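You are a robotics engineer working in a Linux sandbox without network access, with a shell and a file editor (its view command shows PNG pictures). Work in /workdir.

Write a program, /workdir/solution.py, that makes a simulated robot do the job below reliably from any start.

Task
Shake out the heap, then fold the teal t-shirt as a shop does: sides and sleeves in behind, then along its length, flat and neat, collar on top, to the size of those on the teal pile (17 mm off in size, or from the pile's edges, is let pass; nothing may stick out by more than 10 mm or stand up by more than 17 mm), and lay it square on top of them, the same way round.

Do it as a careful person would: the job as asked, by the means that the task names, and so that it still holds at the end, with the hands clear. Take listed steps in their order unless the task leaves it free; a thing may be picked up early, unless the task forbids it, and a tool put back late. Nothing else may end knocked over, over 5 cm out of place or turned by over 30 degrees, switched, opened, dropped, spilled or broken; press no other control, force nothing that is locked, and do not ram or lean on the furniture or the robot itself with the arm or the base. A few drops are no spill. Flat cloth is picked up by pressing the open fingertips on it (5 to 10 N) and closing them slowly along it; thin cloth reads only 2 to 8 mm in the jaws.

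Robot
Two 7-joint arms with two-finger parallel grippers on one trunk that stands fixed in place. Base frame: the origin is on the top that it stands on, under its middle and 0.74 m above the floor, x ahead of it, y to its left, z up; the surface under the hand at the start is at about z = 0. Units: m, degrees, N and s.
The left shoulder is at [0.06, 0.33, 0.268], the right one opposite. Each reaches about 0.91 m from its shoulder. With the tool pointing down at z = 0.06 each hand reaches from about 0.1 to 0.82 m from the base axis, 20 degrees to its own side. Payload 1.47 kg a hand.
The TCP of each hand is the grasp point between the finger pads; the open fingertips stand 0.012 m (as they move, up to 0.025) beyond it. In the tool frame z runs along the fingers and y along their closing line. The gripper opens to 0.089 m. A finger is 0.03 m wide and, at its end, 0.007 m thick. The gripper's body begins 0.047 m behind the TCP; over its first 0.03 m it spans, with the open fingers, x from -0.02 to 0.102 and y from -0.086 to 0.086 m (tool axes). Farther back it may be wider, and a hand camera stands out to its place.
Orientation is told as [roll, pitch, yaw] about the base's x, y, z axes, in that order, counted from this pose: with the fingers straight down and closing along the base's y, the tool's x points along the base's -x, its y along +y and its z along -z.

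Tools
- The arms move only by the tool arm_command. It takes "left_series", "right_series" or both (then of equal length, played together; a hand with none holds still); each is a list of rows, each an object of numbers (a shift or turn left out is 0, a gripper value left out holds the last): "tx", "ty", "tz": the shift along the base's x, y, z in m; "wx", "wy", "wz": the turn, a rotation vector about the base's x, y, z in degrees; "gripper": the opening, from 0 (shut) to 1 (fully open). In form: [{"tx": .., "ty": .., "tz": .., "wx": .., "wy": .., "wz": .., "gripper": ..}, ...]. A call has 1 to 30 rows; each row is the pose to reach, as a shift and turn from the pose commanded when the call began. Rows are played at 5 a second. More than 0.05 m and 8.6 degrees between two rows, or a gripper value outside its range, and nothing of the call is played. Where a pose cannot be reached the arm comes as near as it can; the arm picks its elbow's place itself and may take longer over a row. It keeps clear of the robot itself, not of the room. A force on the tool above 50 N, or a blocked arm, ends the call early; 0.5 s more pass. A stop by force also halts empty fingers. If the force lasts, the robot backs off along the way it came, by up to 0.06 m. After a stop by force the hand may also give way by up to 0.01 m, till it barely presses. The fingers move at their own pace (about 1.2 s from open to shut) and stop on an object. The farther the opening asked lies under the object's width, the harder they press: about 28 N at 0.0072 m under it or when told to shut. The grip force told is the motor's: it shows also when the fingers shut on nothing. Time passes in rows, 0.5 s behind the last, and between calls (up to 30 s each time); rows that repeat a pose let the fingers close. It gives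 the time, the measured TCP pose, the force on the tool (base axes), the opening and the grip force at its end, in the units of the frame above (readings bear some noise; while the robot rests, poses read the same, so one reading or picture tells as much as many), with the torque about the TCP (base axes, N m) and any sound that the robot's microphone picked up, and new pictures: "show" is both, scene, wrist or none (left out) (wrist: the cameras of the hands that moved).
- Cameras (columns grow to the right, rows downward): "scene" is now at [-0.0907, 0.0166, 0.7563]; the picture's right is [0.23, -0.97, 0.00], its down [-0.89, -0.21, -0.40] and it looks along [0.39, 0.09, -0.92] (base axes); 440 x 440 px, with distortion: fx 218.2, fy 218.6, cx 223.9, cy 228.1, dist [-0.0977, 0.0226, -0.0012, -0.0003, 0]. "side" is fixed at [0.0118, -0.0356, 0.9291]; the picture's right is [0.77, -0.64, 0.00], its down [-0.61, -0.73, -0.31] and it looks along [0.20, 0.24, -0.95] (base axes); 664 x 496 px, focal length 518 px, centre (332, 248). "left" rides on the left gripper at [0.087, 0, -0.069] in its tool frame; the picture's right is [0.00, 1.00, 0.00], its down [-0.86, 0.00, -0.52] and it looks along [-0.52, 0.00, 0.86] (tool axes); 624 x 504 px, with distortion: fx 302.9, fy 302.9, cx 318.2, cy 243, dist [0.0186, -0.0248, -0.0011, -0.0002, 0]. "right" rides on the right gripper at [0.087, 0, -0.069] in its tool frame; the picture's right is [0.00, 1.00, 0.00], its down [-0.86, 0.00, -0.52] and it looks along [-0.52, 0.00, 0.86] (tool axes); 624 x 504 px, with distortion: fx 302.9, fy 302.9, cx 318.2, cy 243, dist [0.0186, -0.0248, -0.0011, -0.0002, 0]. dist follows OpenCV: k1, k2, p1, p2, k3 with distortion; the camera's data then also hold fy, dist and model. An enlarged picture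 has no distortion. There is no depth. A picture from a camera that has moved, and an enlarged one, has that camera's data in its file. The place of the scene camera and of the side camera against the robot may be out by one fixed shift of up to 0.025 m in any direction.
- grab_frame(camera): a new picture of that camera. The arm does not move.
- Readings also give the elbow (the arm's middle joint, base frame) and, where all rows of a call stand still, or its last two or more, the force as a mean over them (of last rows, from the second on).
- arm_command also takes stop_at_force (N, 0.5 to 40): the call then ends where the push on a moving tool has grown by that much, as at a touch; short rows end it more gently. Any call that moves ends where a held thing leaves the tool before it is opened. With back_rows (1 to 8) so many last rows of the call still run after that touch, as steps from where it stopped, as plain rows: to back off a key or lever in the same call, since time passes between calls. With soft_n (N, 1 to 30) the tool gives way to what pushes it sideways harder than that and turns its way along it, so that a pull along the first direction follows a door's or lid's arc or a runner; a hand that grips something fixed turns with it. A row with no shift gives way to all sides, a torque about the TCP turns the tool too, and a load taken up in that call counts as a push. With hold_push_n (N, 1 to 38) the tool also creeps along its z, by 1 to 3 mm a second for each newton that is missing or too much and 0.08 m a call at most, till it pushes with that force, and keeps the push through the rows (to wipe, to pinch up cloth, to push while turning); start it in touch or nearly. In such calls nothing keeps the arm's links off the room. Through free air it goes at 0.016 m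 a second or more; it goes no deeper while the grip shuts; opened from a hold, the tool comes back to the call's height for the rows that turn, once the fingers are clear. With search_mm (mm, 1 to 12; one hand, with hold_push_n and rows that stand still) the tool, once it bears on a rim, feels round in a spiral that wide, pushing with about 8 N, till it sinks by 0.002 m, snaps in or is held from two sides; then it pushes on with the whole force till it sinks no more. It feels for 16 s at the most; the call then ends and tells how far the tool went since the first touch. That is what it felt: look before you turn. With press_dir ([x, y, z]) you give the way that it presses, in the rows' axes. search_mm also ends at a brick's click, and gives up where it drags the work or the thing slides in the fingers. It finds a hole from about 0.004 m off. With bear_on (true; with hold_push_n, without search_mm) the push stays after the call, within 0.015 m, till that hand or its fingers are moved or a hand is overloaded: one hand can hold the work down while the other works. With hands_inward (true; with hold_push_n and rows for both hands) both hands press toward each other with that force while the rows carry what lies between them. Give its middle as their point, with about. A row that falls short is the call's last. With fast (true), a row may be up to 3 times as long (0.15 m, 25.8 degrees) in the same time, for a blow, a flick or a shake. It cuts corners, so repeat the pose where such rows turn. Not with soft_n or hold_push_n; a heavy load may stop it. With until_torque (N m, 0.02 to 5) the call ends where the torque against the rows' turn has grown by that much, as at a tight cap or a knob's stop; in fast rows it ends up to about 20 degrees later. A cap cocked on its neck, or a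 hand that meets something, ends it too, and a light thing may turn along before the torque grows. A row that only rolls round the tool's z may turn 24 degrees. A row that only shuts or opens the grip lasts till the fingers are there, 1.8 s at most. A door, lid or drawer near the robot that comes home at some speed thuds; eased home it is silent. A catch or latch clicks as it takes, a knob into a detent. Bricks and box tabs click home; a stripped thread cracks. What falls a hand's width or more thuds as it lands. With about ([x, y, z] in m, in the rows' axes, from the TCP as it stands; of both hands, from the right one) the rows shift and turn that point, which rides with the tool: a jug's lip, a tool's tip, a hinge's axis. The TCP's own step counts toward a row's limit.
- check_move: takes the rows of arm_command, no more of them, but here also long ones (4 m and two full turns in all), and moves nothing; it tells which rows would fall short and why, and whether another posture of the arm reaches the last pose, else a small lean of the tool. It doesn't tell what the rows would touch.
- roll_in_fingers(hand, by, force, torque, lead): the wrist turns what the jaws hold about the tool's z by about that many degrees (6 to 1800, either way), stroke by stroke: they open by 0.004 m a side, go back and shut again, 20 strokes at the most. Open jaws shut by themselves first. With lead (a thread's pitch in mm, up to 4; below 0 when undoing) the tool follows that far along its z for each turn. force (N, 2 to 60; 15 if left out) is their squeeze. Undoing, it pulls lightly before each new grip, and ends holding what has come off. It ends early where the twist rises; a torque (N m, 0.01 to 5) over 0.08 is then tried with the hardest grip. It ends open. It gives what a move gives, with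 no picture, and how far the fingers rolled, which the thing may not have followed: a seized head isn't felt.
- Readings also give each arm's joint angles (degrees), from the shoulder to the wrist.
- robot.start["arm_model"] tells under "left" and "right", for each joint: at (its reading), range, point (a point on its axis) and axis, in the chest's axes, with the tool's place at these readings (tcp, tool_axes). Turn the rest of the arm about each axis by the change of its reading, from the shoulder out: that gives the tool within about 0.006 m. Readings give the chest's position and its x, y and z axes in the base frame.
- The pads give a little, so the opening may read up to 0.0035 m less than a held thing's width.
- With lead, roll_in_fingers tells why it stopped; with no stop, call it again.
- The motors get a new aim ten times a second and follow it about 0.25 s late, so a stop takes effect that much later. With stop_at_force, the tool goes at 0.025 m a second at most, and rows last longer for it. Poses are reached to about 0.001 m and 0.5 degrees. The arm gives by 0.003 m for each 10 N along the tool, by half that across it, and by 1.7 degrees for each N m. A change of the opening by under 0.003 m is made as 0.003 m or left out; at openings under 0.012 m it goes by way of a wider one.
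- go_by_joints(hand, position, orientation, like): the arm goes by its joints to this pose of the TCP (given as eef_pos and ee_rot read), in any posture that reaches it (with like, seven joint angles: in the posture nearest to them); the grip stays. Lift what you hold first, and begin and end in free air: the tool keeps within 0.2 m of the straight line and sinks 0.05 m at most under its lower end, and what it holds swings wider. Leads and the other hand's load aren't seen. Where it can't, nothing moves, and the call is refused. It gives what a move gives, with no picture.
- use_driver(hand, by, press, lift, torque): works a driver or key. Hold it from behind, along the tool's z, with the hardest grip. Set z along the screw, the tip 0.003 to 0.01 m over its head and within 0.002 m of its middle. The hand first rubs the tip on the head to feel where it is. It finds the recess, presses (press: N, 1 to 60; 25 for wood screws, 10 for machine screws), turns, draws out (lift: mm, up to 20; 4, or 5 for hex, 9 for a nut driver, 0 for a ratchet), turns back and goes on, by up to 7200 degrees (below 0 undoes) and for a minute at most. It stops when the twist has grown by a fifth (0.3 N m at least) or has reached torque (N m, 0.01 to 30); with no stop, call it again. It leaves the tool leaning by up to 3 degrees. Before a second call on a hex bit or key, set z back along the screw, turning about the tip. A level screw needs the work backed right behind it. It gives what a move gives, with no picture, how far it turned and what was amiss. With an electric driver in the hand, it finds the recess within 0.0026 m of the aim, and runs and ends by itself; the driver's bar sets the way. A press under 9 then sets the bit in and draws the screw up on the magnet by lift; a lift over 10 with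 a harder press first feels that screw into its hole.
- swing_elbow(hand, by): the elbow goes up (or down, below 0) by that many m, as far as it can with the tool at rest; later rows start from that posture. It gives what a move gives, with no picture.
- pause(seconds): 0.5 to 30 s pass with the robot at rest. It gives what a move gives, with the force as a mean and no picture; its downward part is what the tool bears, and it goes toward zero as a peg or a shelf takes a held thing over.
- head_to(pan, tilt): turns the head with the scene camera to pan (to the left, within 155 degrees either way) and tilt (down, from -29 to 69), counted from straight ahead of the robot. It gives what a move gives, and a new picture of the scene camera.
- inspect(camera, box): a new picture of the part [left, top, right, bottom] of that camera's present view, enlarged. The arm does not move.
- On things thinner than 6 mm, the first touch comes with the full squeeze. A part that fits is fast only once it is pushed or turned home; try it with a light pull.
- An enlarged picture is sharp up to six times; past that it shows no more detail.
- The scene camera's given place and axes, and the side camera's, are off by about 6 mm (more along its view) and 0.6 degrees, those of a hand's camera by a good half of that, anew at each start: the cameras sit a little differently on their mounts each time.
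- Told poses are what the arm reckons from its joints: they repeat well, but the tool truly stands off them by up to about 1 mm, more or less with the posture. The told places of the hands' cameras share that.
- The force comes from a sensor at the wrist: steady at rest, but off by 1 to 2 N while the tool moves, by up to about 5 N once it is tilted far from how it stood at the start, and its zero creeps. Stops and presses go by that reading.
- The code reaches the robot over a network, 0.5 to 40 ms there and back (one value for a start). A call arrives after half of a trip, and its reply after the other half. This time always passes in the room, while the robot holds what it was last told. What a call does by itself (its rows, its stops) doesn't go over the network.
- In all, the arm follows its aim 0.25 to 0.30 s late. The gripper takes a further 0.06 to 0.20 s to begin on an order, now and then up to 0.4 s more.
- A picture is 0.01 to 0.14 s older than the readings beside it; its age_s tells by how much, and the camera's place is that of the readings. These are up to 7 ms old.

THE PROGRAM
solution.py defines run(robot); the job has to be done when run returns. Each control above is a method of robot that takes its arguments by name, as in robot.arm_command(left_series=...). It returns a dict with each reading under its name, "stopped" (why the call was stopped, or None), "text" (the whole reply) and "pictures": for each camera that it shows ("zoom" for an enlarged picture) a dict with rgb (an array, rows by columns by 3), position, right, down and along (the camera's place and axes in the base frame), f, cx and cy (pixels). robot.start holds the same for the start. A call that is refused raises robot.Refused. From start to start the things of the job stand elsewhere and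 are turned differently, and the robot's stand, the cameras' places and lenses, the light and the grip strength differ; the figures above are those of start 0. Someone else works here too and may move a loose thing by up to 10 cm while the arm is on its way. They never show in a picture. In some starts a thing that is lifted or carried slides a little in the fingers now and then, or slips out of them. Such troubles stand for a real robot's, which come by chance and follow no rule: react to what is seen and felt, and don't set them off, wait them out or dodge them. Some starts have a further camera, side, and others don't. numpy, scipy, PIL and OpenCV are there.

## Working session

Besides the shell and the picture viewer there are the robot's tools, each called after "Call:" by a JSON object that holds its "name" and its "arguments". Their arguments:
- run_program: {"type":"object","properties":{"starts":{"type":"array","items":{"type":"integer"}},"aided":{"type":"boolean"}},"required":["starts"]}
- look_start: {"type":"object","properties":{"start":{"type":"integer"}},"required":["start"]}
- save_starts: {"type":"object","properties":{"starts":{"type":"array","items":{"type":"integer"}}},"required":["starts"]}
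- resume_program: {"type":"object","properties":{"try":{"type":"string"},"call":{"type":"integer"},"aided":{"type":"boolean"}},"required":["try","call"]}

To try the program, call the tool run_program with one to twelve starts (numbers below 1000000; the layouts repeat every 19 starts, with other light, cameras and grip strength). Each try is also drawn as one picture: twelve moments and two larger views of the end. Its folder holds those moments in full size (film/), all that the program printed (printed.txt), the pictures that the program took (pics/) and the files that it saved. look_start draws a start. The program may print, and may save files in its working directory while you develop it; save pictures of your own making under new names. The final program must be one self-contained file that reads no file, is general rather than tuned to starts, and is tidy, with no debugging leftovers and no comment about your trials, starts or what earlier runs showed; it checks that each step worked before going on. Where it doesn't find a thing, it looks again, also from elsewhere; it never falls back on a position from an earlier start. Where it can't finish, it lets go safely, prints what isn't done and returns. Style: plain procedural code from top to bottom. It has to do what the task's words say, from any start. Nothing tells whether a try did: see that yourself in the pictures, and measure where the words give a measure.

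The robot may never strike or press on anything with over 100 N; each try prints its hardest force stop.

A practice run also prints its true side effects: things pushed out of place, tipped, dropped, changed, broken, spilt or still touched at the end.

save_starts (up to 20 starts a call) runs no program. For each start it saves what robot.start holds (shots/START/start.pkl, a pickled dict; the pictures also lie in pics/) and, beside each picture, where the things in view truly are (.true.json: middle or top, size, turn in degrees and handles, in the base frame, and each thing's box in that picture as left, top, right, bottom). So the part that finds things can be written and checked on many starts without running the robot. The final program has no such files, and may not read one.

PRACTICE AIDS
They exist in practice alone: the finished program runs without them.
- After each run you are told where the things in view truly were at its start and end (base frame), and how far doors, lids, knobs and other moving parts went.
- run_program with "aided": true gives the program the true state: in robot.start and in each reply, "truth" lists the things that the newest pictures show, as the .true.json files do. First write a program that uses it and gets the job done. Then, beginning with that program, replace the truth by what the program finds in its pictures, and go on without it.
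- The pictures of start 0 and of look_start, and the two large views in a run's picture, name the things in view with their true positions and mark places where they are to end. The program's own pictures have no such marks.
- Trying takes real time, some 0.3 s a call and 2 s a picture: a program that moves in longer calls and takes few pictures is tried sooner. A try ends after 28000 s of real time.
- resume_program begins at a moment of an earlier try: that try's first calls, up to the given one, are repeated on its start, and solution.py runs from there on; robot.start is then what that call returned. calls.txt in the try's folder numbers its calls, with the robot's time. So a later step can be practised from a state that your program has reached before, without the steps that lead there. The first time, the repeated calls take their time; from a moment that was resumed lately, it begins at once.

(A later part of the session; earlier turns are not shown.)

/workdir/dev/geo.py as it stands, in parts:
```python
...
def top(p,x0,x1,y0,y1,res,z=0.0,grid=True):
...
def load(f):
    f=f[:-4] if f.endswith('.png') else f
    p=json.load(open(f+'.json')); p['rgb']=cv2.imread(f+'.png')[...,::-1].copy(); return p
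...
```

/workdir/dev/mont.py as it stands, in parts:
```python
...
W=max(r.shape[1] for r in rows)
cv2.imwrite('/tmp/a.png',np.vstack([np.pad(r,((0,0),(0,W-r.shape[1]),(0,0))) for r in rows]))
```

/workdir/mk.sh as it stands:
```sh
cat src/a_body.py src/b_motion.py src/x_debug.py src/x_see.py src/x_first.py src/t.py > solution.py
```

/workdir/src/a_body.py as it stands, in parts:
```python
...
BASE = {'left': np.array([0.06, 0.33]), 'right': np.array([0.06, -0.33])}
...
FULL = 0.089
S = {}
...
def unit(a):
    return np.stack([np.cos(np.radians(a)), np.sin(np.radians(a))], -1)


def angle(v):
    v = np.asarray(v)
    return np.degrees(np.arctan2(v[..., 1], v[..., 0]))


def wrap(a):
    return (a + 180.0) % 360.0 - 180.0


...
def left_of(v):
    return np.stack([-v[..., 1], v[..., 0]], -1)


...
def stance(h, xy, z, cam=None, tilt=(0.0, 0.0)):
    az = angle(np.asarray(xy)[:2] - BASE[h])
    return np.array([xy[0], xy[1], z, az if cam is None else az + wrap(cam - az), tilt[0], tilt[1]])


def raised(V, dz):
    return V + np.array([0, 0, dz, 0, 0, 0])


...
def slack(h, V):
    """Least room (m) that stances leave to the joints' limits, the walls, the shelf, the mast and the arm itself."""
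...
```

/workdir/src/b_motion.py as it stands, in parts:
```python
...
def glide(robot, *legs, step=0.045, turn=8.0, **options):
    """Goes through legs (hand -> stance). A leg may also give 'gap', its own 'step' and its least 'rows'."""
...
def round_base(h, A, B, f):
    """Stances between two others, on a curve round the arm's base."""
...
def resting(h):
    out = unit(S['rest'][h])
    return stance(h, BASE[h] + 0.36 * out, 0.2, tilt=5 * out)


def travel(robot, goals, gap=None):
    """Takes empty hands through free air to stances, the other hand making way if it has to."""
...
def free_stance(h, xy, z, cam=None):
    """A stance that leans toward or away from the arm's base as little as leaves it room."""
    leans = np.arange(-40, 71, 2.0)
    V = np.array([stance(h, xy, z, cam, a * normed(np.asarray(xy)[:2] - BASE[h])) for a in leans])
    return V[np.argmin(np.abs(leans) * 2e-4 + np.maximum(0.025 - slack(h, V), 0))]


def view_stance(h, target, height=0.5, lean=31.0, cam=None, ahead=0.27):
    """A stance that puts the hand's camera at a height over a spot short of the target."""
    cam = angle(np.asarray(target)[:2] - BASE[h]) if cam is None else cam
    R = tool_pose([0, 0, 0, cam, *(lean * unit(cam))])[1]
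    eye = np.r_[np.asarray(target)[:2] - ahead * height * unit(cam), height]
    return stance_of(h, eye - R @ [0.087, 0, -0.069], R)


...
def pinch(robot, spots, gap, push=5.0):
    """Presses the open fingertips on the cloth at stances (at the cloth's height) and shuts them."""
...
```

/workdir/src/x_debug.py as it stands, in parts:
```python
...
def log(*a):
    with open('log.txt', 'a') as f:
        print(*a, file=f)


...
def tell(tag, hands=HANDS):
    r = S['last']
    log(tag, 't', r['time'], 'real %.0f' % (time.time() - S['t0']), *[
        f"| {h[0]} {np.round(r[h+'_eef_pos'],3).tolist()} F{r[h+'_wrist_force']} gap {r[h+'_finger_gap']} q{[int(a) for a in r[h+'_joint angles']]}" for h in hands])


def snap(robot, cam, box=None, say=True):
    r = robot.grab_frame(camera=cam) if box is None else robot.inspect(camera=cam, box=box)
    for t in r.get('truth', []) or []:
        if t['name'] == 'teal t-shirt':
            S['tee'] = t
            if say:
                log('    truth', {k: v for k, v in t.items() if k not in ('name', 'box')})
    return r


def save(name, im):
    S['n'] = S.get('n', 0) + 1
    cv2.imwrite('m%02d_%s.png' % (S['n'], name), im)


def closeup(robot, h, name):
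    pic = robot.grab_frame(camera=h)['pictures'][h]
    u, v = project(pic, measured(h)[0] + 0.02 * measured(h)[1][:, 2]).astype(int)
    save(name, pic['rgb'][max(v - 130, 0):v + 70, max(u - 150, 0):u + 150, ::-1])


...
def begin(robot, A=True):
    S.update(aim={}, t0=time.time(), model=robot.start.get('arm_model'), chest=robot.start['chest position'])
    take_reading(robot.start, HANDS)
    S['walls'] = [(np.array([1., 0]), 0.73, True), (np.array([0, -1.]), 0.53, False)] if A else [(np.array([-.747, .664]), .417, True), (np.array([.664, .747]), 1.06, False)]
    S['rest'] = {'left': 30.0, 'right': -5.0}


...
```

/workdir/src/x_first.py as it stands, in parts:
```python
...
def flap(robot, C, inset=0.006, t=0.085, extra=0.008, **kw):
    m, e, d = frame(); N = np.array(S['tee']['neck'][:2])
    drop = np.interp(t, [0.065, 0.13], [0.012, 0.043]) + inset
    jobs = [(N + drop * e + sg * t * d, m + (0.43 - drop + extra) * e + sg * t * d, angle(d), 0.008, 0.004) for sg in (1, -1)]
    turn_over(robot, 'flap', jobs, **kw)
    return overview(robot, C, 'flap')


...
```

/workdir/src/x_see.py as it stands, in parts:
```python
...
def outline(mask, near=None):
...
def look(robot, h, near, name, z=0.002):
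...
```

```bash
cd /workdir && cat > dev/sheet.py <<'E'
import sys,glob,cv2,numpy as np,re
run,starts,pat,H=sys.argv[1],sys.argv[2].split(','),sys.argv[3],int(sys.argv[4])
per=int(sys.argv[5]) if len(sys.argv)>5 else 1
rows=[]
for s in starts:
    fs=[f for f in sorted(glob.glob(f'/workdir/runs/{run}_start{s}/m*.png')) if re.search(pat,f.split('/')[-1][4:-4])]
    ims=[]
    for f in fs:
        im=cv2.imread(f); im=cv2.resize(im,(im.shape[1]*H//im.shape[0],H),interpolation=cv2.INTER_AREA)
        im=np.clip(im*min(2.0,125/np.median(im.max(2))),0,255).astype('u1')
        cv2.putText(im,s+' '+f.split('/')[-1][4:-4],(2,12),0,.45,(0,0,255),1); ims.append(im)
    rows.append(np.hstack(ims) if ims else np.zeros((H,10,3),'u1'))
W=max(r.shape[1] for r in rows); rows=[np.pad(r,((0,0),(0,W-r.shape[1]),(0,0))) for r in rows]
while len(rows)%per: rows.append(rows[0]*0)
cv2.imwrite('/tmp/a.png',np.vstack([np.hstack(rows[i:i+per]) for i in range(0,len(rows),per)]))
E
python3 dev/sheet.py 009 0,5,6,9,11,12,3,10,13,14 '^(flap|side|len)$' 240 2; for s in 0 5 6 9 11 12 3 10 13 14; do echo $s $(grep "^pinched" runs/009_start$s/log.txt | grep -o "gap [0-9.]*" | cut -c5- ) $(grep -c ">>" runs/009_start$s/log.txt); done
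```

```text
0 0.004 0.004 0.0023 0.0033 0.0023 0.002 0.002 0.0026 0.004 0.004 16
5 0.0041 0.0041 0.0024 0.0032 0.0 0.0 0.0028 0.0024 0.0 0.002 17
6 0.004 0.004 0.0043 0.0031 0.0025 0.0 0.0 0.0031 0.0 0.0 1
9 0.0036 0.0041 0.002 0.0048 0.0 0.0024 0.0043 0.0041 0.0024 0.0 1
11 0.004 0.0032 0.0016 0.0044 0.0024 0.0024 0.0024 0.0024 0.0028 0.0028 0
12 0.0041 0.0049 0.0029 0.0043 0.0035 0.0023 0.002 0.0029 0.0003 0.002 0
3 0.0048 0.004 0.0032 0.0 0.0028 0.0012 0.0024 0.002 0.0024 0.0032 0
10 0.0029 0.0036 0.0032 0.002 0.002 0.0 0.002 0.0016 0.0029 0.0032 0
13 0.0027 0.004 0.0036 0.0023 0.0023 0.0021 0.0021 0.0036 0.0027 0.0032 0
14 0.0036 0.0032 0.0036 0.0056 0.0024 0.0019 0.0 0.0019 0.0032 0.0016 1/workdir/dev/sheet.py:10: RuntimeWarning: divide by zero encountered in scalar divide
  im=np.clip(im*min(2.0,125/np.median(im.max(2))),0,255).astype('u1')
```

View /tmp/a.png

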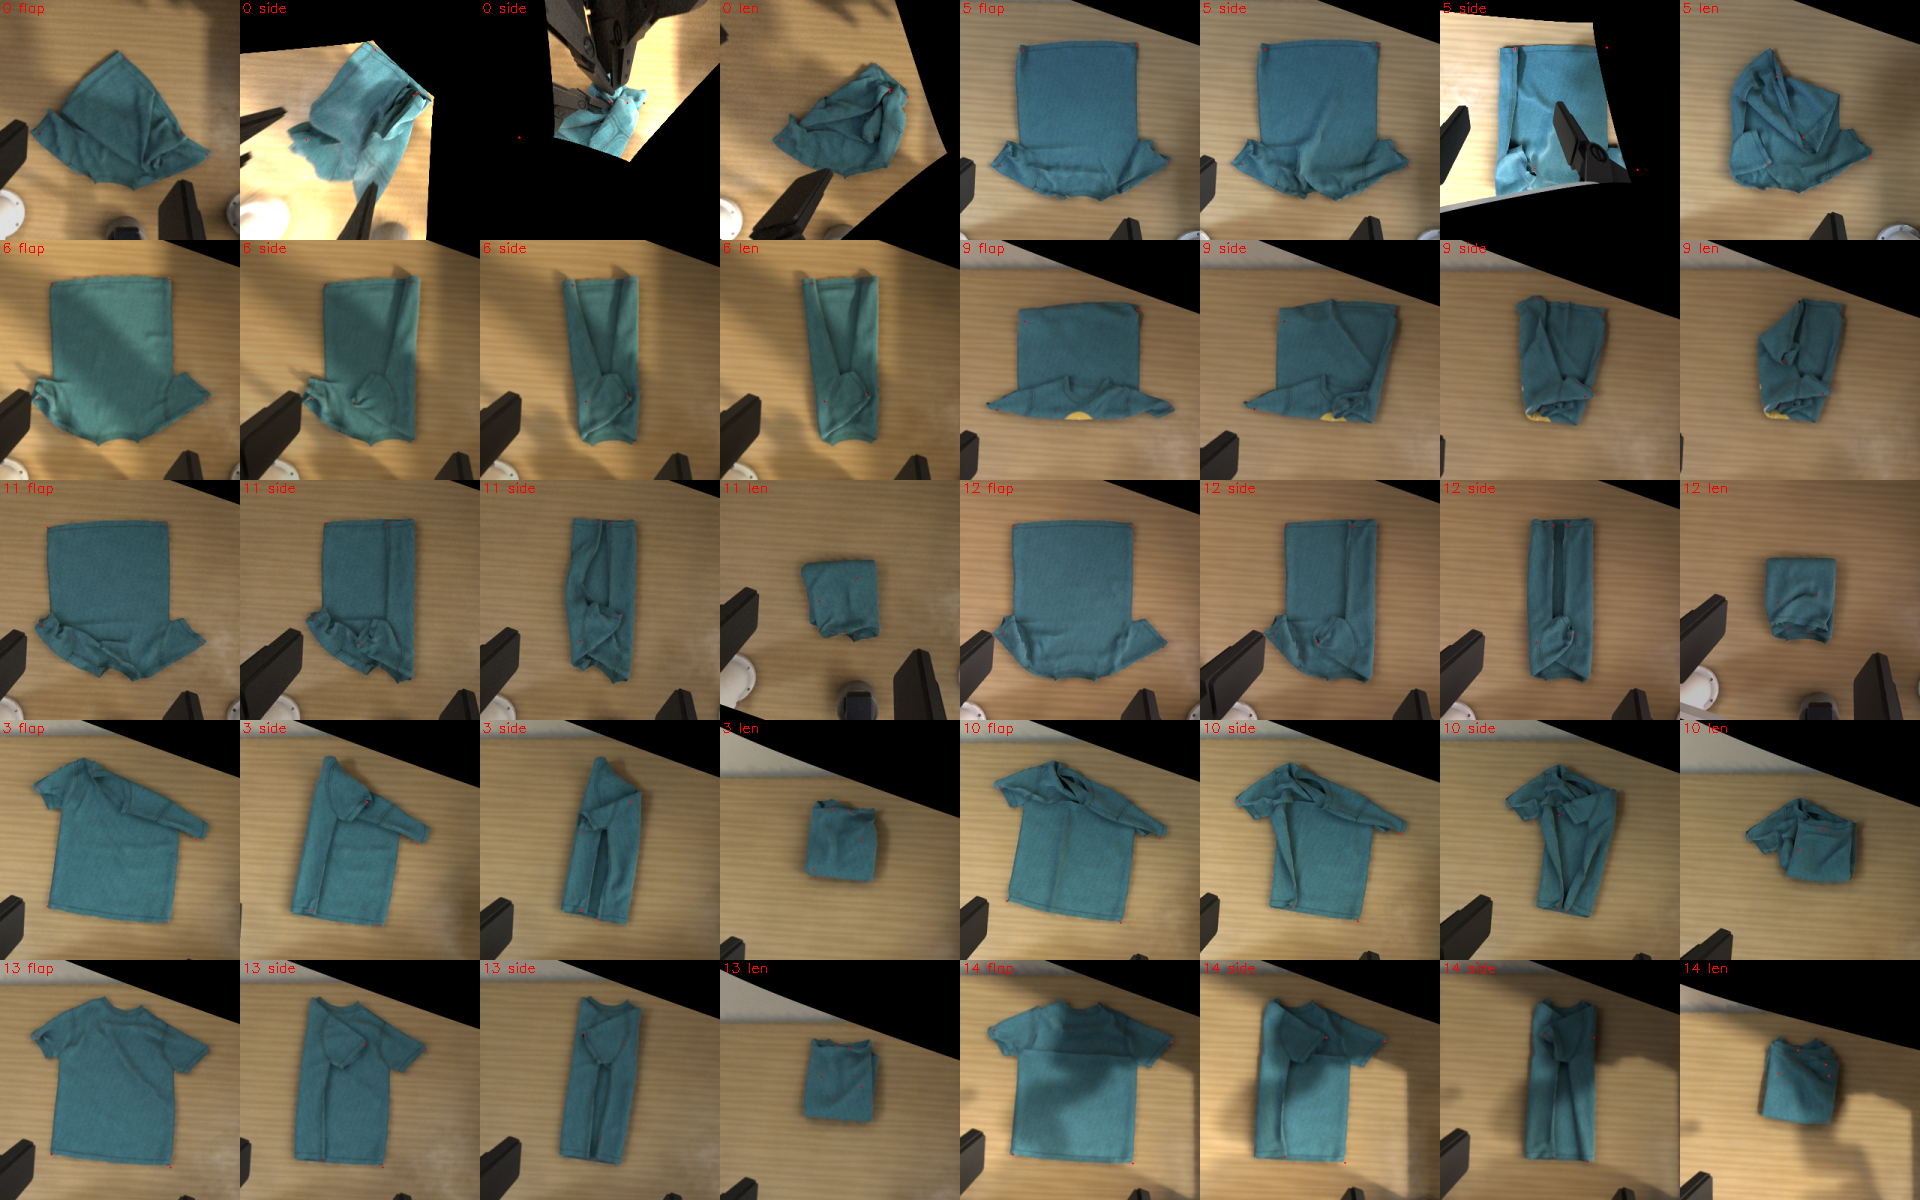

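```bash
cd /workdir && python3 dev/sheet.py 009 0,5,6,9,11,12,3,10,13,14 '^(flap|side|len)_[abc]' 140 1; for s in 0 5 6 9 14; do echo == $s; grep ">>\|room" runs/009_start$s/log.txt | cut -c1-200 | head -7; done; grep -A12 "^flap" runs/009_start3/log.txt | cut -c1-260 | sed 's/np.float64//g'
```

```text
== 0
flap room 0.006 {'left': ([-88.0, 0.0, -0.0], [-88.0, 0.0, -0.0]), 'right': ([-88.0, -0.0, 10.0], [-88.0, -0.0, 10.0])}
side room -0.009 {'left': ([-52.0, -25.0, 31.0], [-52.0, -19.0, 24.0]), 'right': ([-52.0, 19.0, -24.0], [-52.0, 31.0, -39.0])}
   travel room -0.008 3
   >> 98.9 stopped in row 14 (right hand): the force on the tool passed its limit at 57 N (the readings are from after the stop) (hand on the other arm); the commanded pose is now the measured one
   travel room -0.015 4
   >> 103.3 stopped in row 5 (right hand): the force on the tool passed its limit at 50 N (the readings are from after the stop) (hand on the other arm); the commanded pose is now the measured one
side room -0.008 {'left': ([128.0, 19.0, -24.0], [128.0, 19.0, -24.0]), 'right': ([-52.0, 0.0, 0.0], [-52.0, -6.0, 8.0])}
== 5
flap room -0.016 {'left': ([-88.0, 1.0, -20.0], [-88.0, 21.0, -19.0]), 'right': ([92.0, 1.0, -20.0], [92.0, 21.0, -19.0])}
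   travel room -0.005 2
   travel room -0.004 3
side room 0.028 {'left': ([3.0, 20.0, 1.0], [3.0, 11.0, -20.0]), 'right': ([3.0, -10.0, -0.0], [3.0, 1.0, -20.0])}
   >> 85.3 left hand out of reach, approached as far as the arm can: row 9 (row 9: the arm is stretched; short by 0.026 m and 1.0 degrees)
   >> 86.2 left hand out of reach, approached as far as the arm can: row 1 (row 1: the arm is stretched; short by 0.043 m and 2.0 degrees)
   >> 87.1 left hand out of reach, approached as far as the arm can: row 1 (row 1: the arm is stretched; short by 0.036 m and 1.0 degrees)
== 6
flap room 0.007 {'left': ([-88.0, 0.0, -0.0], [-88.0, 0.0, -0.0]), 'right': ([-88.0, -0.0, 10.0], [-88.0, -0.0, 10.0])}
side room 0.03 {'left': ([3.0, 0.0, 0.0], [3.0, 0.0, 0.0]), 'right': ([3.0, 0.0, 0.0], [3.0, 0.0, 0.0])}
side room 0.03 {'left': ([3.0, 0.0, 0.0], [3.0, 0.0, 0.0]), 'right': ([3.0, 0.0, 0.0], [3.0, 0.0, 0.0])}
len room -0.005 {'left': ([93.0, 0.0, 0.0], [93.0, 0.0, 0.0]), 'right': ([-87.0, 0.0, 0.0], [-87.0, 0.0, 0.0])}
   >> 136.9 stopped in row 4 (left hand): the held thing left the tool; the commanded pose is now the measured one
== 9
flap room 0.004 {'left': ([-84.0, 0.0, 0.0], [-84.0, 0.0, 0.0]), 'right': ([-84.0, 0.0, 0.0], [-84.0, 0.0, 0.0])}
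   >> 69.8 stopped in row 3 (left hand): the held thing left the tool; the commanded pose is now the measured one
side room 0.03 {'left': ([6.0, 20.0, 2.0], [6.0, 20.0, 2.0]), 'right': ([6.0, 0.0, 0.0], [6.0, 10.0, 1.0])}
side room 0.024 {'left': ([6.0, -10.0, -1.0], [6.0, 0.0, 0.0]), 'right': ([6.0, 20.0, 2.0], [6.0, 0.0, 0.0])}
len room 0.016 {'left': ([96.0, 0.0, 0.0], [96.0, 0.0, 0.0]), 'right': ([-84.0, 0.0, 0.0], [-84.0, 0.0, 0.0])}
== 14
flap room 0.03 {'left': ([87.0, 0.0, 0.0], [87.0, 0.0, 0.0]), 'right': ([-93.0, -0.0, 0.0], [-93.0, -0.0, 0.0])}
side room 0.03 {'left': ([-4.0, 0.0, 0.0], [-4.0, 0.0, 0.0]), 'right': ([-4.0, 0.0, 0.0], [-4.0, 0.0, 0.0])}
side room 0.03 {'left': ([-4.0, 0.0, -0.0], [-4.0, 0.0, -0.0]), 'right': ([-4.0, 0.0, -0.0], [-4.0, 0.0, -0.0])}
len room 0.009 {'left': ([86.0, 0.0, 0.0], [86.0, 0.0, 0.0]), 'right': ([-94.0, 1.0, 10.0], [-94.0, -0.0, 0.0])}
   >> 150.2 the right forearm leant on something, up to 63 N / stopped in row 16 (right hand): the arm was blocked (forearm on something outside); the commanded pose is now the measured one
flap room 0.024 {'left': ([84.0, 0.0, 0.0], [84.0, 0.0, 0.0]), 'right': ([-96.0, -0.0, 0.0], [-96.0, -0.0, 0.0])}
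   press {'left': ((2.2), (0.006)), 'right': ((0.9), (0.006))}
   press {'left': ((4.1), (0.0043)), 'right': ((3.8), (0.0035))}
pinched t 68.5 real 543 | l [0.443, 0.078, 0.03] F[-0.4, -0.6, 3.6] gap 0.0032 q[27, 17, 5, 131, -3, 30, 119] | r [0.425, -0.09, 0.029] F[0.3, 0.6, 2.6] gap 0.0 q[0, 17, 32, 135, -18, 30, 142]
over t 71.5 real 572 | l [0.638, 0.074, 0.03] F[-0.6, -0.8, 3.6] gap 0.0032 q[21, 44, 2, 85, -2, 49, 109] | r [0.62, -0.094, 0.029] F[-0.3, 0.2, 0.1] gap 0.0 q[2, 43, 24, 92, -22, 48, 131]
    truth {'centre': [0.466, 0.018, 0.004], 'corners': [[0.234, -0.111, 0.002], [0.492, -0.211, 0.005], [0.598, 0.235, 0.002], [0.275, 0.2, 0.004]], 'top_z': 0.031, 'own_corners': [[0.234, -0.111, 0.002], [0.275, 0.2, 0.004], [0.592, 0.223, 0.007], [0.454, -0.
side room 0.023 {'left': ([-8.0, 10.0, -1.0], [-8.0, 10.0, -1.0]), 'right': ([-8.0, 0.0, 0.0], [-8.0, 0.0, 0.0])}
   press {'left': ((2.9), (0.002)), 'right': ((3.8), (0.002))}
   press {'left': ((4.2), (0.0007)), 'right': ((2.9), (0.0013))}
   press {'left': ((5.6), (0.0003)), 'right': ((5.9), (0.0))}
pinched t 92.2 real 648 | l [0.608, 0.222, 0.029] F[-0.1, -0.5, 5.1] gap 0.0028 q[32, 30, -20, 117, 21, 25, -11] | r [0.293, 0.195, 0.027] F[0.4, -0.5, 5.1] gap 0.0012 q[31, 44, 41, 100, -37, 49, 96]
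over t 96.1 real 678 | l [0.572, -0.042, 0.036] F[-0.3, 0.5, 2.0] gap 0.0028 q[54, 41, -19, 96, 13, 36, 22] | r [0.275, 0.066, 0.033] F[0.3, 0.1, 0.8] gap 0.0008 q[11, 25, 49, 131, -33, 36, 92]
    truth {'centre': [0.46, -0.022, 0.008], 'corners': [[0.229, -0.105, 0.002], [0.486, -0.223, 0.006], [0.645, 0.042, 0.038], [0.27, 0.132, 0.011]], 'top_z': 0.051, 'own_corners': [[0.229, -0.105, 0.002], [0.265, 0.077, 0.014], [0.558, -0.074, 0.023], [0.446,
```

View /tmp/a.png

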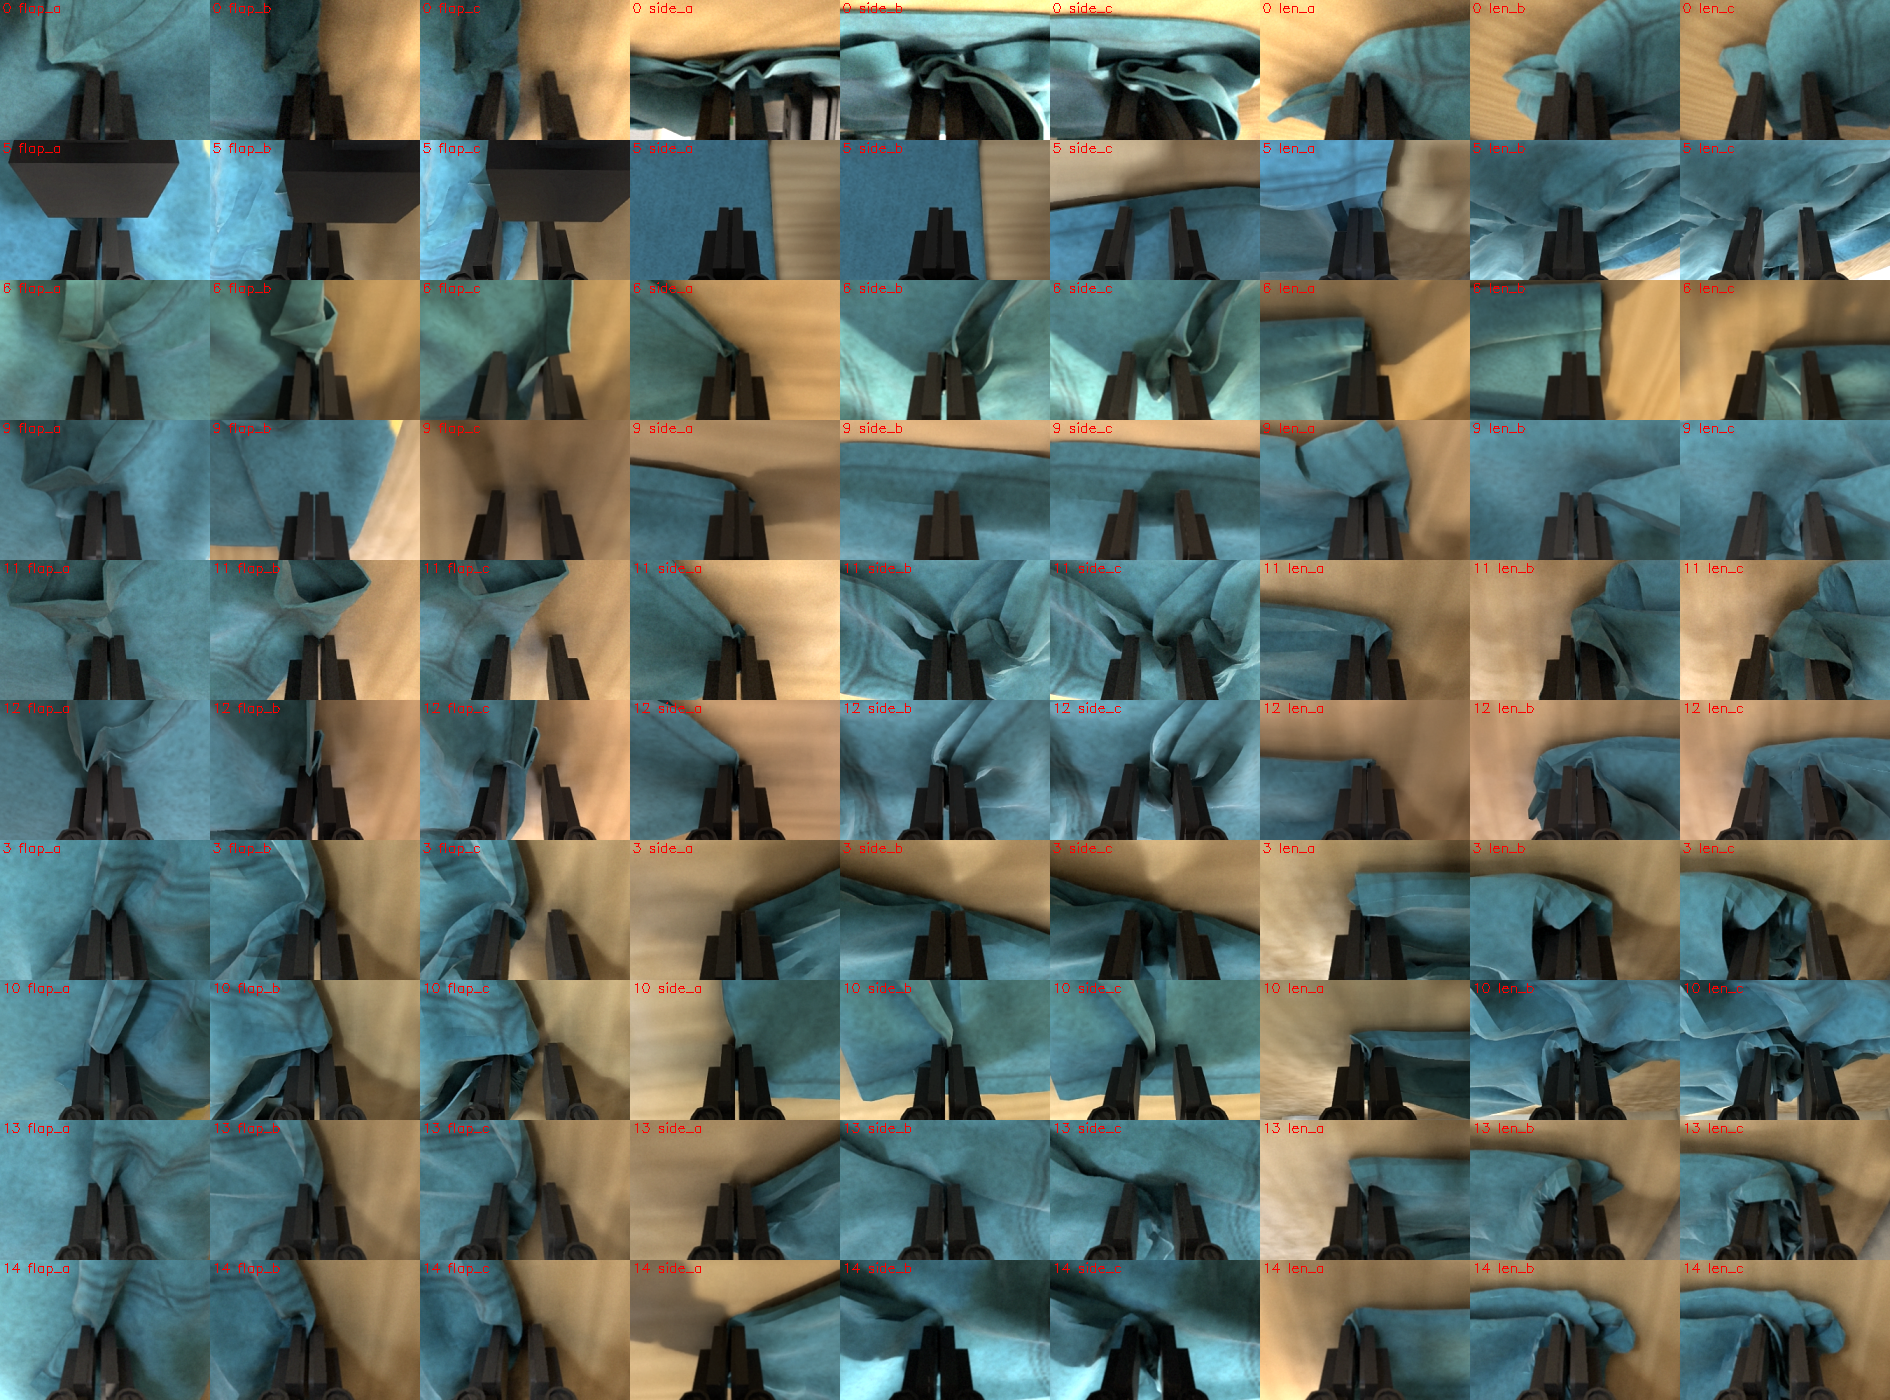

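```bash
cd /workdir
for s in 12 13 14; do grep "truth\|strip" runs/009_start$s/log.txt | tail -6 | sed "s/'own_corners.*//" | cut -c1-230; done; python3 - <<'E'
import sys,glob; sys.path.insert(0,'dev')
from geo import *
rows=[]
for s,x0 in((12,0.15),(13,0.2),(14,0.2)):
    fs=sorted(glob.glob(f'runs/009_start{s}/pics/*left.png'))
    fs=[f for f in fs if load(f)['position'][2]>0.4][-4:]
    rows.append(np.hstack([top(load(f),x0,x0+.52,-w,w,0.0012,0.01) for f,w in zip(fs,(.28,.22,.15,.15))]))
cv2.imwrite('/tmp/a.png',np.clip(np.vstack(rows)*1.4,0,255).astype('u1'))
E
```

```text
    truth {'centre': [0.431, 0.019, 0.006], 'corners': [[0.352, 0.238, 0.009], [0.341, -0.239, 0.003], [0.617, -0.123, 0.011], [0.607, 0.188, 0.006]], 'top_z': 0.031, 
    truth {'centre': [0.372, 0.033, 0.004], 'corners': [[0.23, 0.182, 0.01], [0.274, -0.21, 0.007], [0.591, -0.119, 0.002], [0.591, 0.195, 0.005]], 'top_z': 0.034, 
    truth {'centre': [0.374, 0.067, 0.006], 'corners': [[0.183, -0.029, 0.02], [0.603, -0.042, 0.004], [0.593, 0.192, 0.007], [0.273, 0.223, 0.006]], 'top_z': 0.034, 
    truth {'centre': [0.375, 0.043, 0.008], 'corners': [[0.188, 0.116, 0.007], [0.19, -0.035, 0.011], [0.605, -0.036, 0.004], [0.594, 0.121, 0.002]], 'top_z': 0.031, 
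strip -0.017 0.415 width 0.168 0.172
    truth {'centre': [0.308, 0.048, 0.014], 'corners': [[0.198, -0.033, 0.008], [0.401, -0.043, 0.022], [0.402, 0.133, 0.015], [0.198, 0.119, 0.008]], 'top_z': 0.048, 
    truth {'centre': [0.416, 0.023, 0.006], 'corners': [[0.226, 0.187, 0.002], [0.213, -0.13, 0.004], [0.515, -0.229, 0.011], [0.487, 0.266, 0.003]], 'top_z': 0.028, 
    truth {'centre': [0.48, 0.026, 0.004], 'corners': [[0.242, -0.114, 0.006], [0.547, -0.225, 0.003], [0.641, 0.174, 0.009], [0.276, 0.204, 0.002]], 'top_z': 0.024, 
    truth {'centre': [0.472, -0.005, 0.005], 'corners': [[0.238, -0.105, 0.005], [0.547, -0.225, 0.003], [0.69, 0.058, 0.002], [0.259, 0.128, 0.002]], 'top_z': 0.023, 
    truth {'centre': [0.474, 0.027, 0.008], 'corners': [[0.239, -0.02, 0.006], [0.641, -0.073, 0.023], [0.673, 0.077, 0.018], [0.265, 0.14, 0.002]], 'top_z': 0.032, 
strip -0.008 0.425 width 0.173 0.181
    truth {'centre': [0.558, 0.017, 0.013], 'corners': [[0.463, -0.062, 0.008], [0.633, -0.083, 0.008], [0.672, 0.089, 0.013], [0.473, 0.113, 0.022]], 'top_z': 0.042, 
    truth {'centre': [0.404, 0.015, 0.006], 'corners': [[0.215, 0.186, 0.005], [0.2, -0.135, 0.002], [0.502, -0.243, 0.012], [0.499, 0.251, 0.002]], 'top_z': 0.027, 
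    truth {'centre': [0.461, 0.015, 0.004], 'corners': [[0.227, -0.129, 0.002], [0.546, -0.238, 0.012], [0.581, 0.25, 0.002], [0.252, 0.193, 0.005]], 'top_z': 0.029, 
    truth {'centre': [0.456, -0.018, 0.006], 'corners': [[0.225, -0.124, 0.002], [0.544, -0.237, 0.012], [0.653, 0.059, 0.002], [0.239, 0.114, 0.002]], 'top_z': 0.031, 
    truth {'centre': [0.457, 0.011, 0.009], 'corners': [[0.229, -0.067, 0.003], [0.633, -0.077, 0.013], [0.652, 0.059, 0.002], [0.237, 0.11, 0.002]], 'top_z': 0.034, 
strip -0.004 0.421 width 0.185 0.19
    truth {'centre': [0.531, 0.004, 0.014], 'corners': [[0.431, -0.074, 0.018], [0.631, -0.077, 0.006], [0.641, 0.076, 0.008], [0.447, 0.1, 0.022]], 'top_z': 0.05, 
```

View /tmp/a.png

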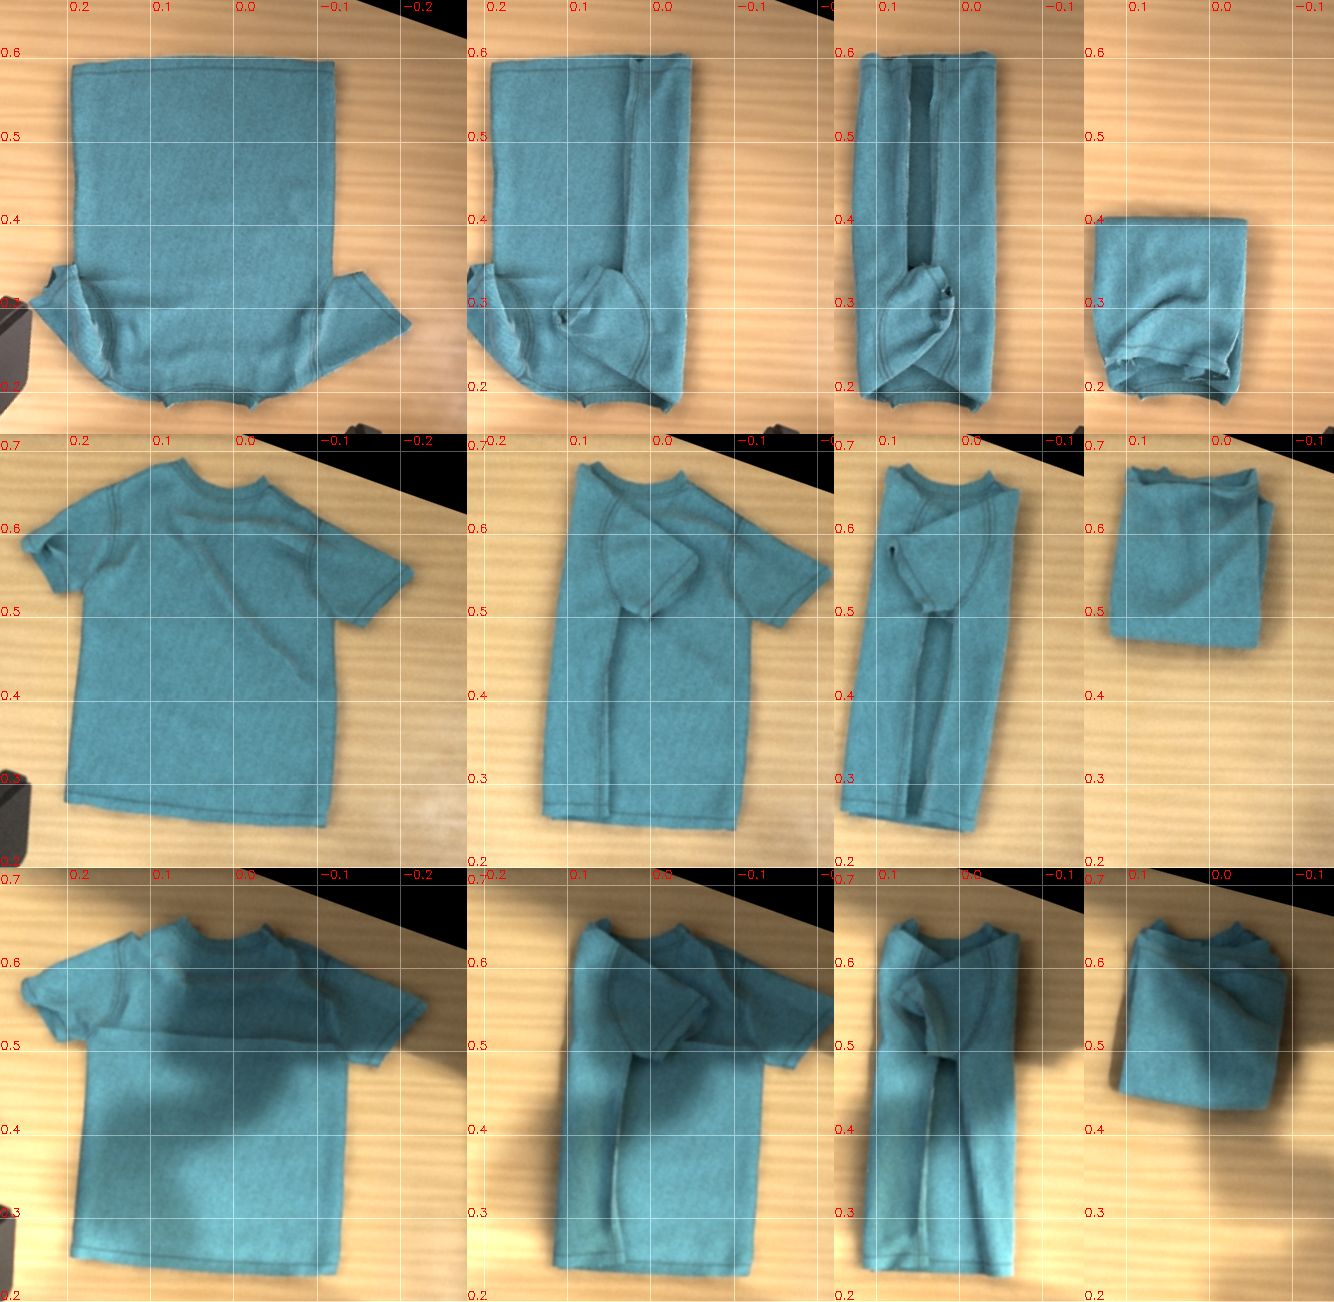

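```bash
cd /workdir && python3 - <<'E'
import json,glob
for s in range(19):
    T={}
    for f in glob.glob(f'shots/{s}/pics/*.true.json'):
        d=json.load(open(f)); d=d if isinstance(d,list) else d.get('things',[])
        for t in d:
            if 'folded' in t['name']: T[round(t['centre'][2],2)]={k:v for k,v in t.items() if k in('centre','yaw','turn','yaw_deg')}
    print(s,T.get(0.03))
E
tail -2 runs/009_start1[234]/calls.txt
cat >> src/x_first.py <<'E'


def package(o, e):
    """Middle of the fold edge and the package's axis, from its outline."""
    (cx, cy), size, a = cv2.minAreaRect((o * 1000).astype(np.float32))
    a = min((a + 90 * k for k in range(4)), key=lambda b: abs(wrap(b - angle(e))))
    e = unit(a); d = left_of(e); s = o @ e; t = o @ d
    low = s < s.min() + 0.1; mid = (t[low].max() + t[low].min()) / 2
    s0 = np.median(s[low & (abs(t - mid) < 0.05)])
    log('package', round(s.max() - s0, 3), round(np.ptp(t), 3), a)
    return s0 * e + mid * d, e, s.max() - s0


def pile_view(robot, P, name):
    travel(robot, {'left': view_stance('left', P, 0.36, 12, ahead=-0.25)}, FULL)
    return look(robot, 'left', P, name, z=0.06)


def carry(robot, o, e, P, yaw, gap=0.05, inset=0.002, tip=0.0, push=6.0, wipe=0.02, ahead=0.0):
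    F, e, L = package(o, e); c = unit(yaw + 90)
    G = P - (L / 2 - 0.022) * c
    side = 1 if abs(wrap(yaw + 180 - angle(G - BASE['left']))) < 90 else -1
    cam1 = yaw + 90 + 90 * side; cam0 = angle(-e) + 90 * side
    leans = np.arange(0, -41, -5.)
    ends = np.array([stance('left', G, 0.052, cam1, a * unit(cam1) + tip * c) for a in leans])
    k = np.argmin(-leans * 2e-4 + np.maximum(0.02 - slack('left', ends), 0)); end = ends[k]; lean = leans[k]
    log('carry lean', lean, slack('left', end))
    V = stance('left', F + inset * e, 0.009, cam0)
    pinch(robot, {'left': V}, gap, push); closeup(robot, 'left', 'carry_a')
    up = [V + np.r_[e * L * a, L * b, 0, 0, 0] for a, b in ((0.05, 0.2), (0.3, 0.62), (0.7, 1.0), (0.8, 1.35))]
    glide(robot, *[{'left': U} for U in up], step=0.035); tell('lifted', ['left'])
    pic = snap(robot, 'scene')['pictures']['scene']; save('hang', pic['rgb'][..., ::-1])
    top = free_stance('left', G + (L + ahead) * c, 0.042 + L + 0.05, cam1); log('top', top, slack('left', top))
    glide(robot, *[{'left': U} for U in round_base('left', S['aim']['left'], top, np.linspace(0, 1, 5)[1:])], step=0.035); tell('above', ['left'])
    top = S['aim']['left']; end[3] = top[3] + wrap(end[3] - top[3])
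    way = []
    for a, b in ((0.0, 1.0), (0.2, 0.8), (0.55, 0.42), (0.85, 0.12), (1, 0)):
        U = top + a * (end - top); U[2] = end[2] + b * (L - 0.015); way.append(U)
    log('slack', np.round(slack('left', np.array(way)), 3))
    glide(robot, *[{'left': U} for U in way], step=0.025); tell('down', ['left']); closeup(robot, 'left', 'carry_b')
    drop = 0.018 * np.sin(np.radians(tip))
    glide(robot, {'left': raised(end, drop), 'gap': 0.036, 'rows': 4}); closeup(robot, 'left', 'carry_c')
    back = np.r_[-c, 0, 0, 0, 0]
    glide(robot, {'left': raised(end + wipe * back, drop + 0.004), 'rows': 3}); closeup(robot, 'left', 'carry_d')
    glide(robot, {'left': raised(end + (wipe + 0.005) * back, 0.06)})
    return pile_view(robot, P, 'piled')
E
cat > src/t.py <<'E'


def trial(robot):
    begin(robot)
    t = [x for x in robot.start['truth'] if x['name'] == 'teal t-shirt'][0]
    C = np.array(t['centre'][:2])
    k = 12 if C[0] < 0.4 else 13 if C[0] > 0.545 else 14
    P, yaw, e, kw = {12: ((0.135, 0.53), -90, -1, {}), 13: (PILE13[0], PILE13[1], 1, dict(tip=25)), 14: ((0.134, 0.551), -94, 1, dict(gap=0.04, inset=0.0))}[k]
    travel(robot, {'left': view_stance('left', C, 0.4, cam=-20, ahead=0.0), 'right': resting('right')}, FULL)
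    o = look(robot, 'left', C, 'pack', z=0.015)
    pile_view(robot, np.array(P), 'pile')
    carry(robot, o, np.array([e, 0.]), np.array(P), yaw, **kw)
    tell('end')
E
```

```text
0 None
1 {'centre': [0.264, -0.012, 0.031], 'yaw': 64.0}
2 {'centre': [0.222, -0.096, 0.031], 'yaw': 59.0}
3 {'centre': [0.089, 0.508, 0.031], 'yaw': -95.0}
4 {'centre': [0.273, -0.025, 0.031], 'yaw': 55.0}
5 None
6 None
7 {'centre': [0.219, -0.092, 0.031], 'yaw': 65.0}
8 {'centre': [0.258, -0.039, 0.031], 'yaw': 30.0}
9 {'centre': [0.147, 0.539, 0.031], 'yaw': -71.0}
10 {'centre': [0.14, 0.526, 0.031], 'yaw': -96.0}
11 {'centre': [0.098, 0.528, 0.031], 'yaw': -117.0}
12 {'centre': [0.135, 0.53, 0.031], 'yaw': -90.0}
13 None
14 {'centre': [0.134, 0.551, 0.031], 'yaw': -94.0}
15 {'centre': [0.132, 0.504, 0.031], 'yaw': -84.0}
16 {'centre': [0.104, 0.534, 0.031], 'yaw': -59.0}
17 None
18 Nonetail: option used in invalid context -- 2
```

```bash
cd /workdir; for s in 12 13 14; do tail -n 2 runs/009_start$s/calls.txt; done; grep -c "def carry" src/x_first.py; cat src/t.py; grep -ho '"name": "folded[^}]*' runs/009_start13/pics/*.json runs/00[678]_start13/pics/*.json 2>/dev/null | head -3; ls runs/009_start13/pics | head -20 | tr '\n' ' '
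```

```text
77 149.3 s arm_command
78 149.3 s grab_frame
77 148.6 s arm_command
78 148.6 s grab_frame
78 150.2 s arm_command
79 150.2 s grab_frame
1


def trial(robot):
    begin(robot)
    t = [x for x in robot.start['truth'] if x['name'] == 'teal t-shirt'][0]
    C = np.array(t['centre'][:2])
    k = 12 if C[0] < 0.4 else 13 if C[0] > 0.545 else 14
    P, yaw, e, kw = {12: ((0.135, 0.53), -90, -1, {}), 13: (PILE13[0], PILE13[1], 1, dict(tip=25)), 14: ((0.134, 0.551), -94, 1, dict(gap=0.04, inset=0.0))}[k]
    travel(robot, {'left': view_stance('left', C, 0.4, cam=-20, ahead=0.0), 'right': resting('right')}, FULL)
    o = look(robot, 'left', C, 'pack', z=0.015)
    pile_view(robot, np.array(P), 'pile')
    carry(robot, o, np.array([e, 0.]), np.array(P), yaw, **kw)
    tell('end')
000_left.json 000_left.png 000_right.json 000_right.png 000_scene.json 000_scene.png 000_side.json 000_side.png 004_left.json 004_left.png 013_right.json 013_right.png 035_left.json 035_left.png 044_left.json 044_left.png 046_left.json 046_left.png 049_left.json 049_left.png 
```

```bash
cd /workdir && python3 - <<'E'
s=open('src/x_debug.py').read()
s=s.replace("""    for t in r.get('truth', []) or []:
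        if t['name'] == 'teal t-shirt':""","""    for t in r.get('truth', []) or []:
        if t['name'].startswith('folded') and t['centre'][2] > 0.02:
            S['pile'] = t; log('    pile', t['centre'], t['yaw'])
        if t['name'] == 'teal t-shirt':""")
open('src/x_debug.py','w').write(s)
E
cat > src/t.py <<'E'


def trial(robot):
    begin(robot)
    t = [x for x in robot.start['truth'] if x['name'] == 'teal t-shirt'][0]
    C = np.array(t['centre'][:2])
    k = 12 if C[0] < 0.4 else 13 if C[0] > 0.545 else 14
    e, kw = {12: (-1, {}), 13: (1, dict(tip=25)), 14: (1, dict(gap=0.04, inset=0.0))}[k]
    travel(robot, {'right': resting('right'), 'left': view_stance('left', np.array([0.13, 0.53]), 0.36, 12, ahead=-0.25)}, FULL)
    look(robot, 'left', np.array([0.13, 0.53]), 'pile', z=0.042)
    travel(robot, {'left': view_stance('left', C, 0.4, cam=-20, ahead=0.0)}, FULL)
    o = look(robot, 'left', C, 'pack', z=0.015)
    carry(robot, o, np.array([e, 0.]), np.array(S['pile']['centre'][:2]), S['pile']['yaw'], **kw)
    tell('end')
E
sh mk.sh; python3 -c "compile(open('solution.py').read(),'s','exec')"
```

```text
(no output)
```

Call:
{"name": "resume_program", "arguments": {"try": "009_start12", "call": 78, "aided": true}}

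```text
start 12: the program ran to its end; ended at 187 s after 24 calls; force stops 0; side effects: none; picture: runs/010_start12/film.png
truly, at the start (base frame, m): teal t-shirt middle [0.169, 0.057, 0.032], its own corners (two of the hem, then the upper outer ends) [[0.165, 0.136, 0.001], [0.174, 0.064, 0.001], [0.071, 0.008, 0.001], [0.246, 0.112, 0.001]], the middle of its top edge [0.147, -0.027, 0.005], 20% lying open; folded teal t-shirt middle [0.135, 0.53, 0.031], turned -90.0 degrees; folded teal t-shirt middle [0.145, 0.533, 0.01], turned -92.0 degrees
truly, at the end (base frame, m): teal t-shirt middle [0.15, 0.515, 0.057], its own corners (two of the hem, then the upper outer ends) [[0.192, 0.583, 0.055], [0.209, 0.47, 0.043], [0.244, 0.548, 0.043], [0.183, 0.471, 0.06]], the middle of its top edge [0.26, 0.51, 0.048], 28% lying open; folded teal t-shirt middle [0.135, 0.53, 0.031], turned -90.0 degrees; folded teal t-shirt middle [0.145, 0.533, 0.01], turned -92.0 degrees; duster middle [0.281, 0.764, 0.018], its own corners [[0.375, 0.816, 0.005], [0.372, 0.729, 0.01], [0.19, 0.757, 0.001], [0.243, 0.85, 0.001]], 25% lying open
```

Call:
{"name": "resume_program", "arguments": {"try": "009_start13", "call": 78, "aided": true}}

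```text
start 13: the program ran to its end; ended at 190 s after 24 calls; force stops 0; side effects: none; picture: runs/011_start13/film.png
truly, at the start (base frame, m): teal t-shirt middle [0.151, 0.063, 0.032], its own corners (two of the hem, then the upper outer ends) [[0.155, -0.016, 0.001], [0.146, 0.056, 0.001], [0.249, 0.112, 0.001], [0.074, 0.008, 0.001]], the middle of its top edge [0.173, 0.147, 0.005], 20% lying open
truly, at the end (base frame, m): teal t-shirt middle [0.11, 0.534, 0.062], its own corners (two of the hem, then the upper outer ends) [[0.144, 0.581, 0.043], [0.172, 0.527, 0.053], [0.125, 0.598, 0.072], [0.178, 0.502, 0.055]], the middle of its top edge [0.219, 0.537, 0.043], 25% lying open; folded teal t-shirt middle [0.101, 0.552, 0.031], turned -75.0 degrees; folded teal t-shirt middle [0.111, 0.564, 0.01], turned -78.0 degrees; duster middle [0.281, 0.764, 0.018], its own corners [[0.374, 0.816, 0.005], [0.371, 0.729, 0.01], [0.189, 0.758, 0.001], [0.242, 0.85, 0.001]], 25% lying open
```

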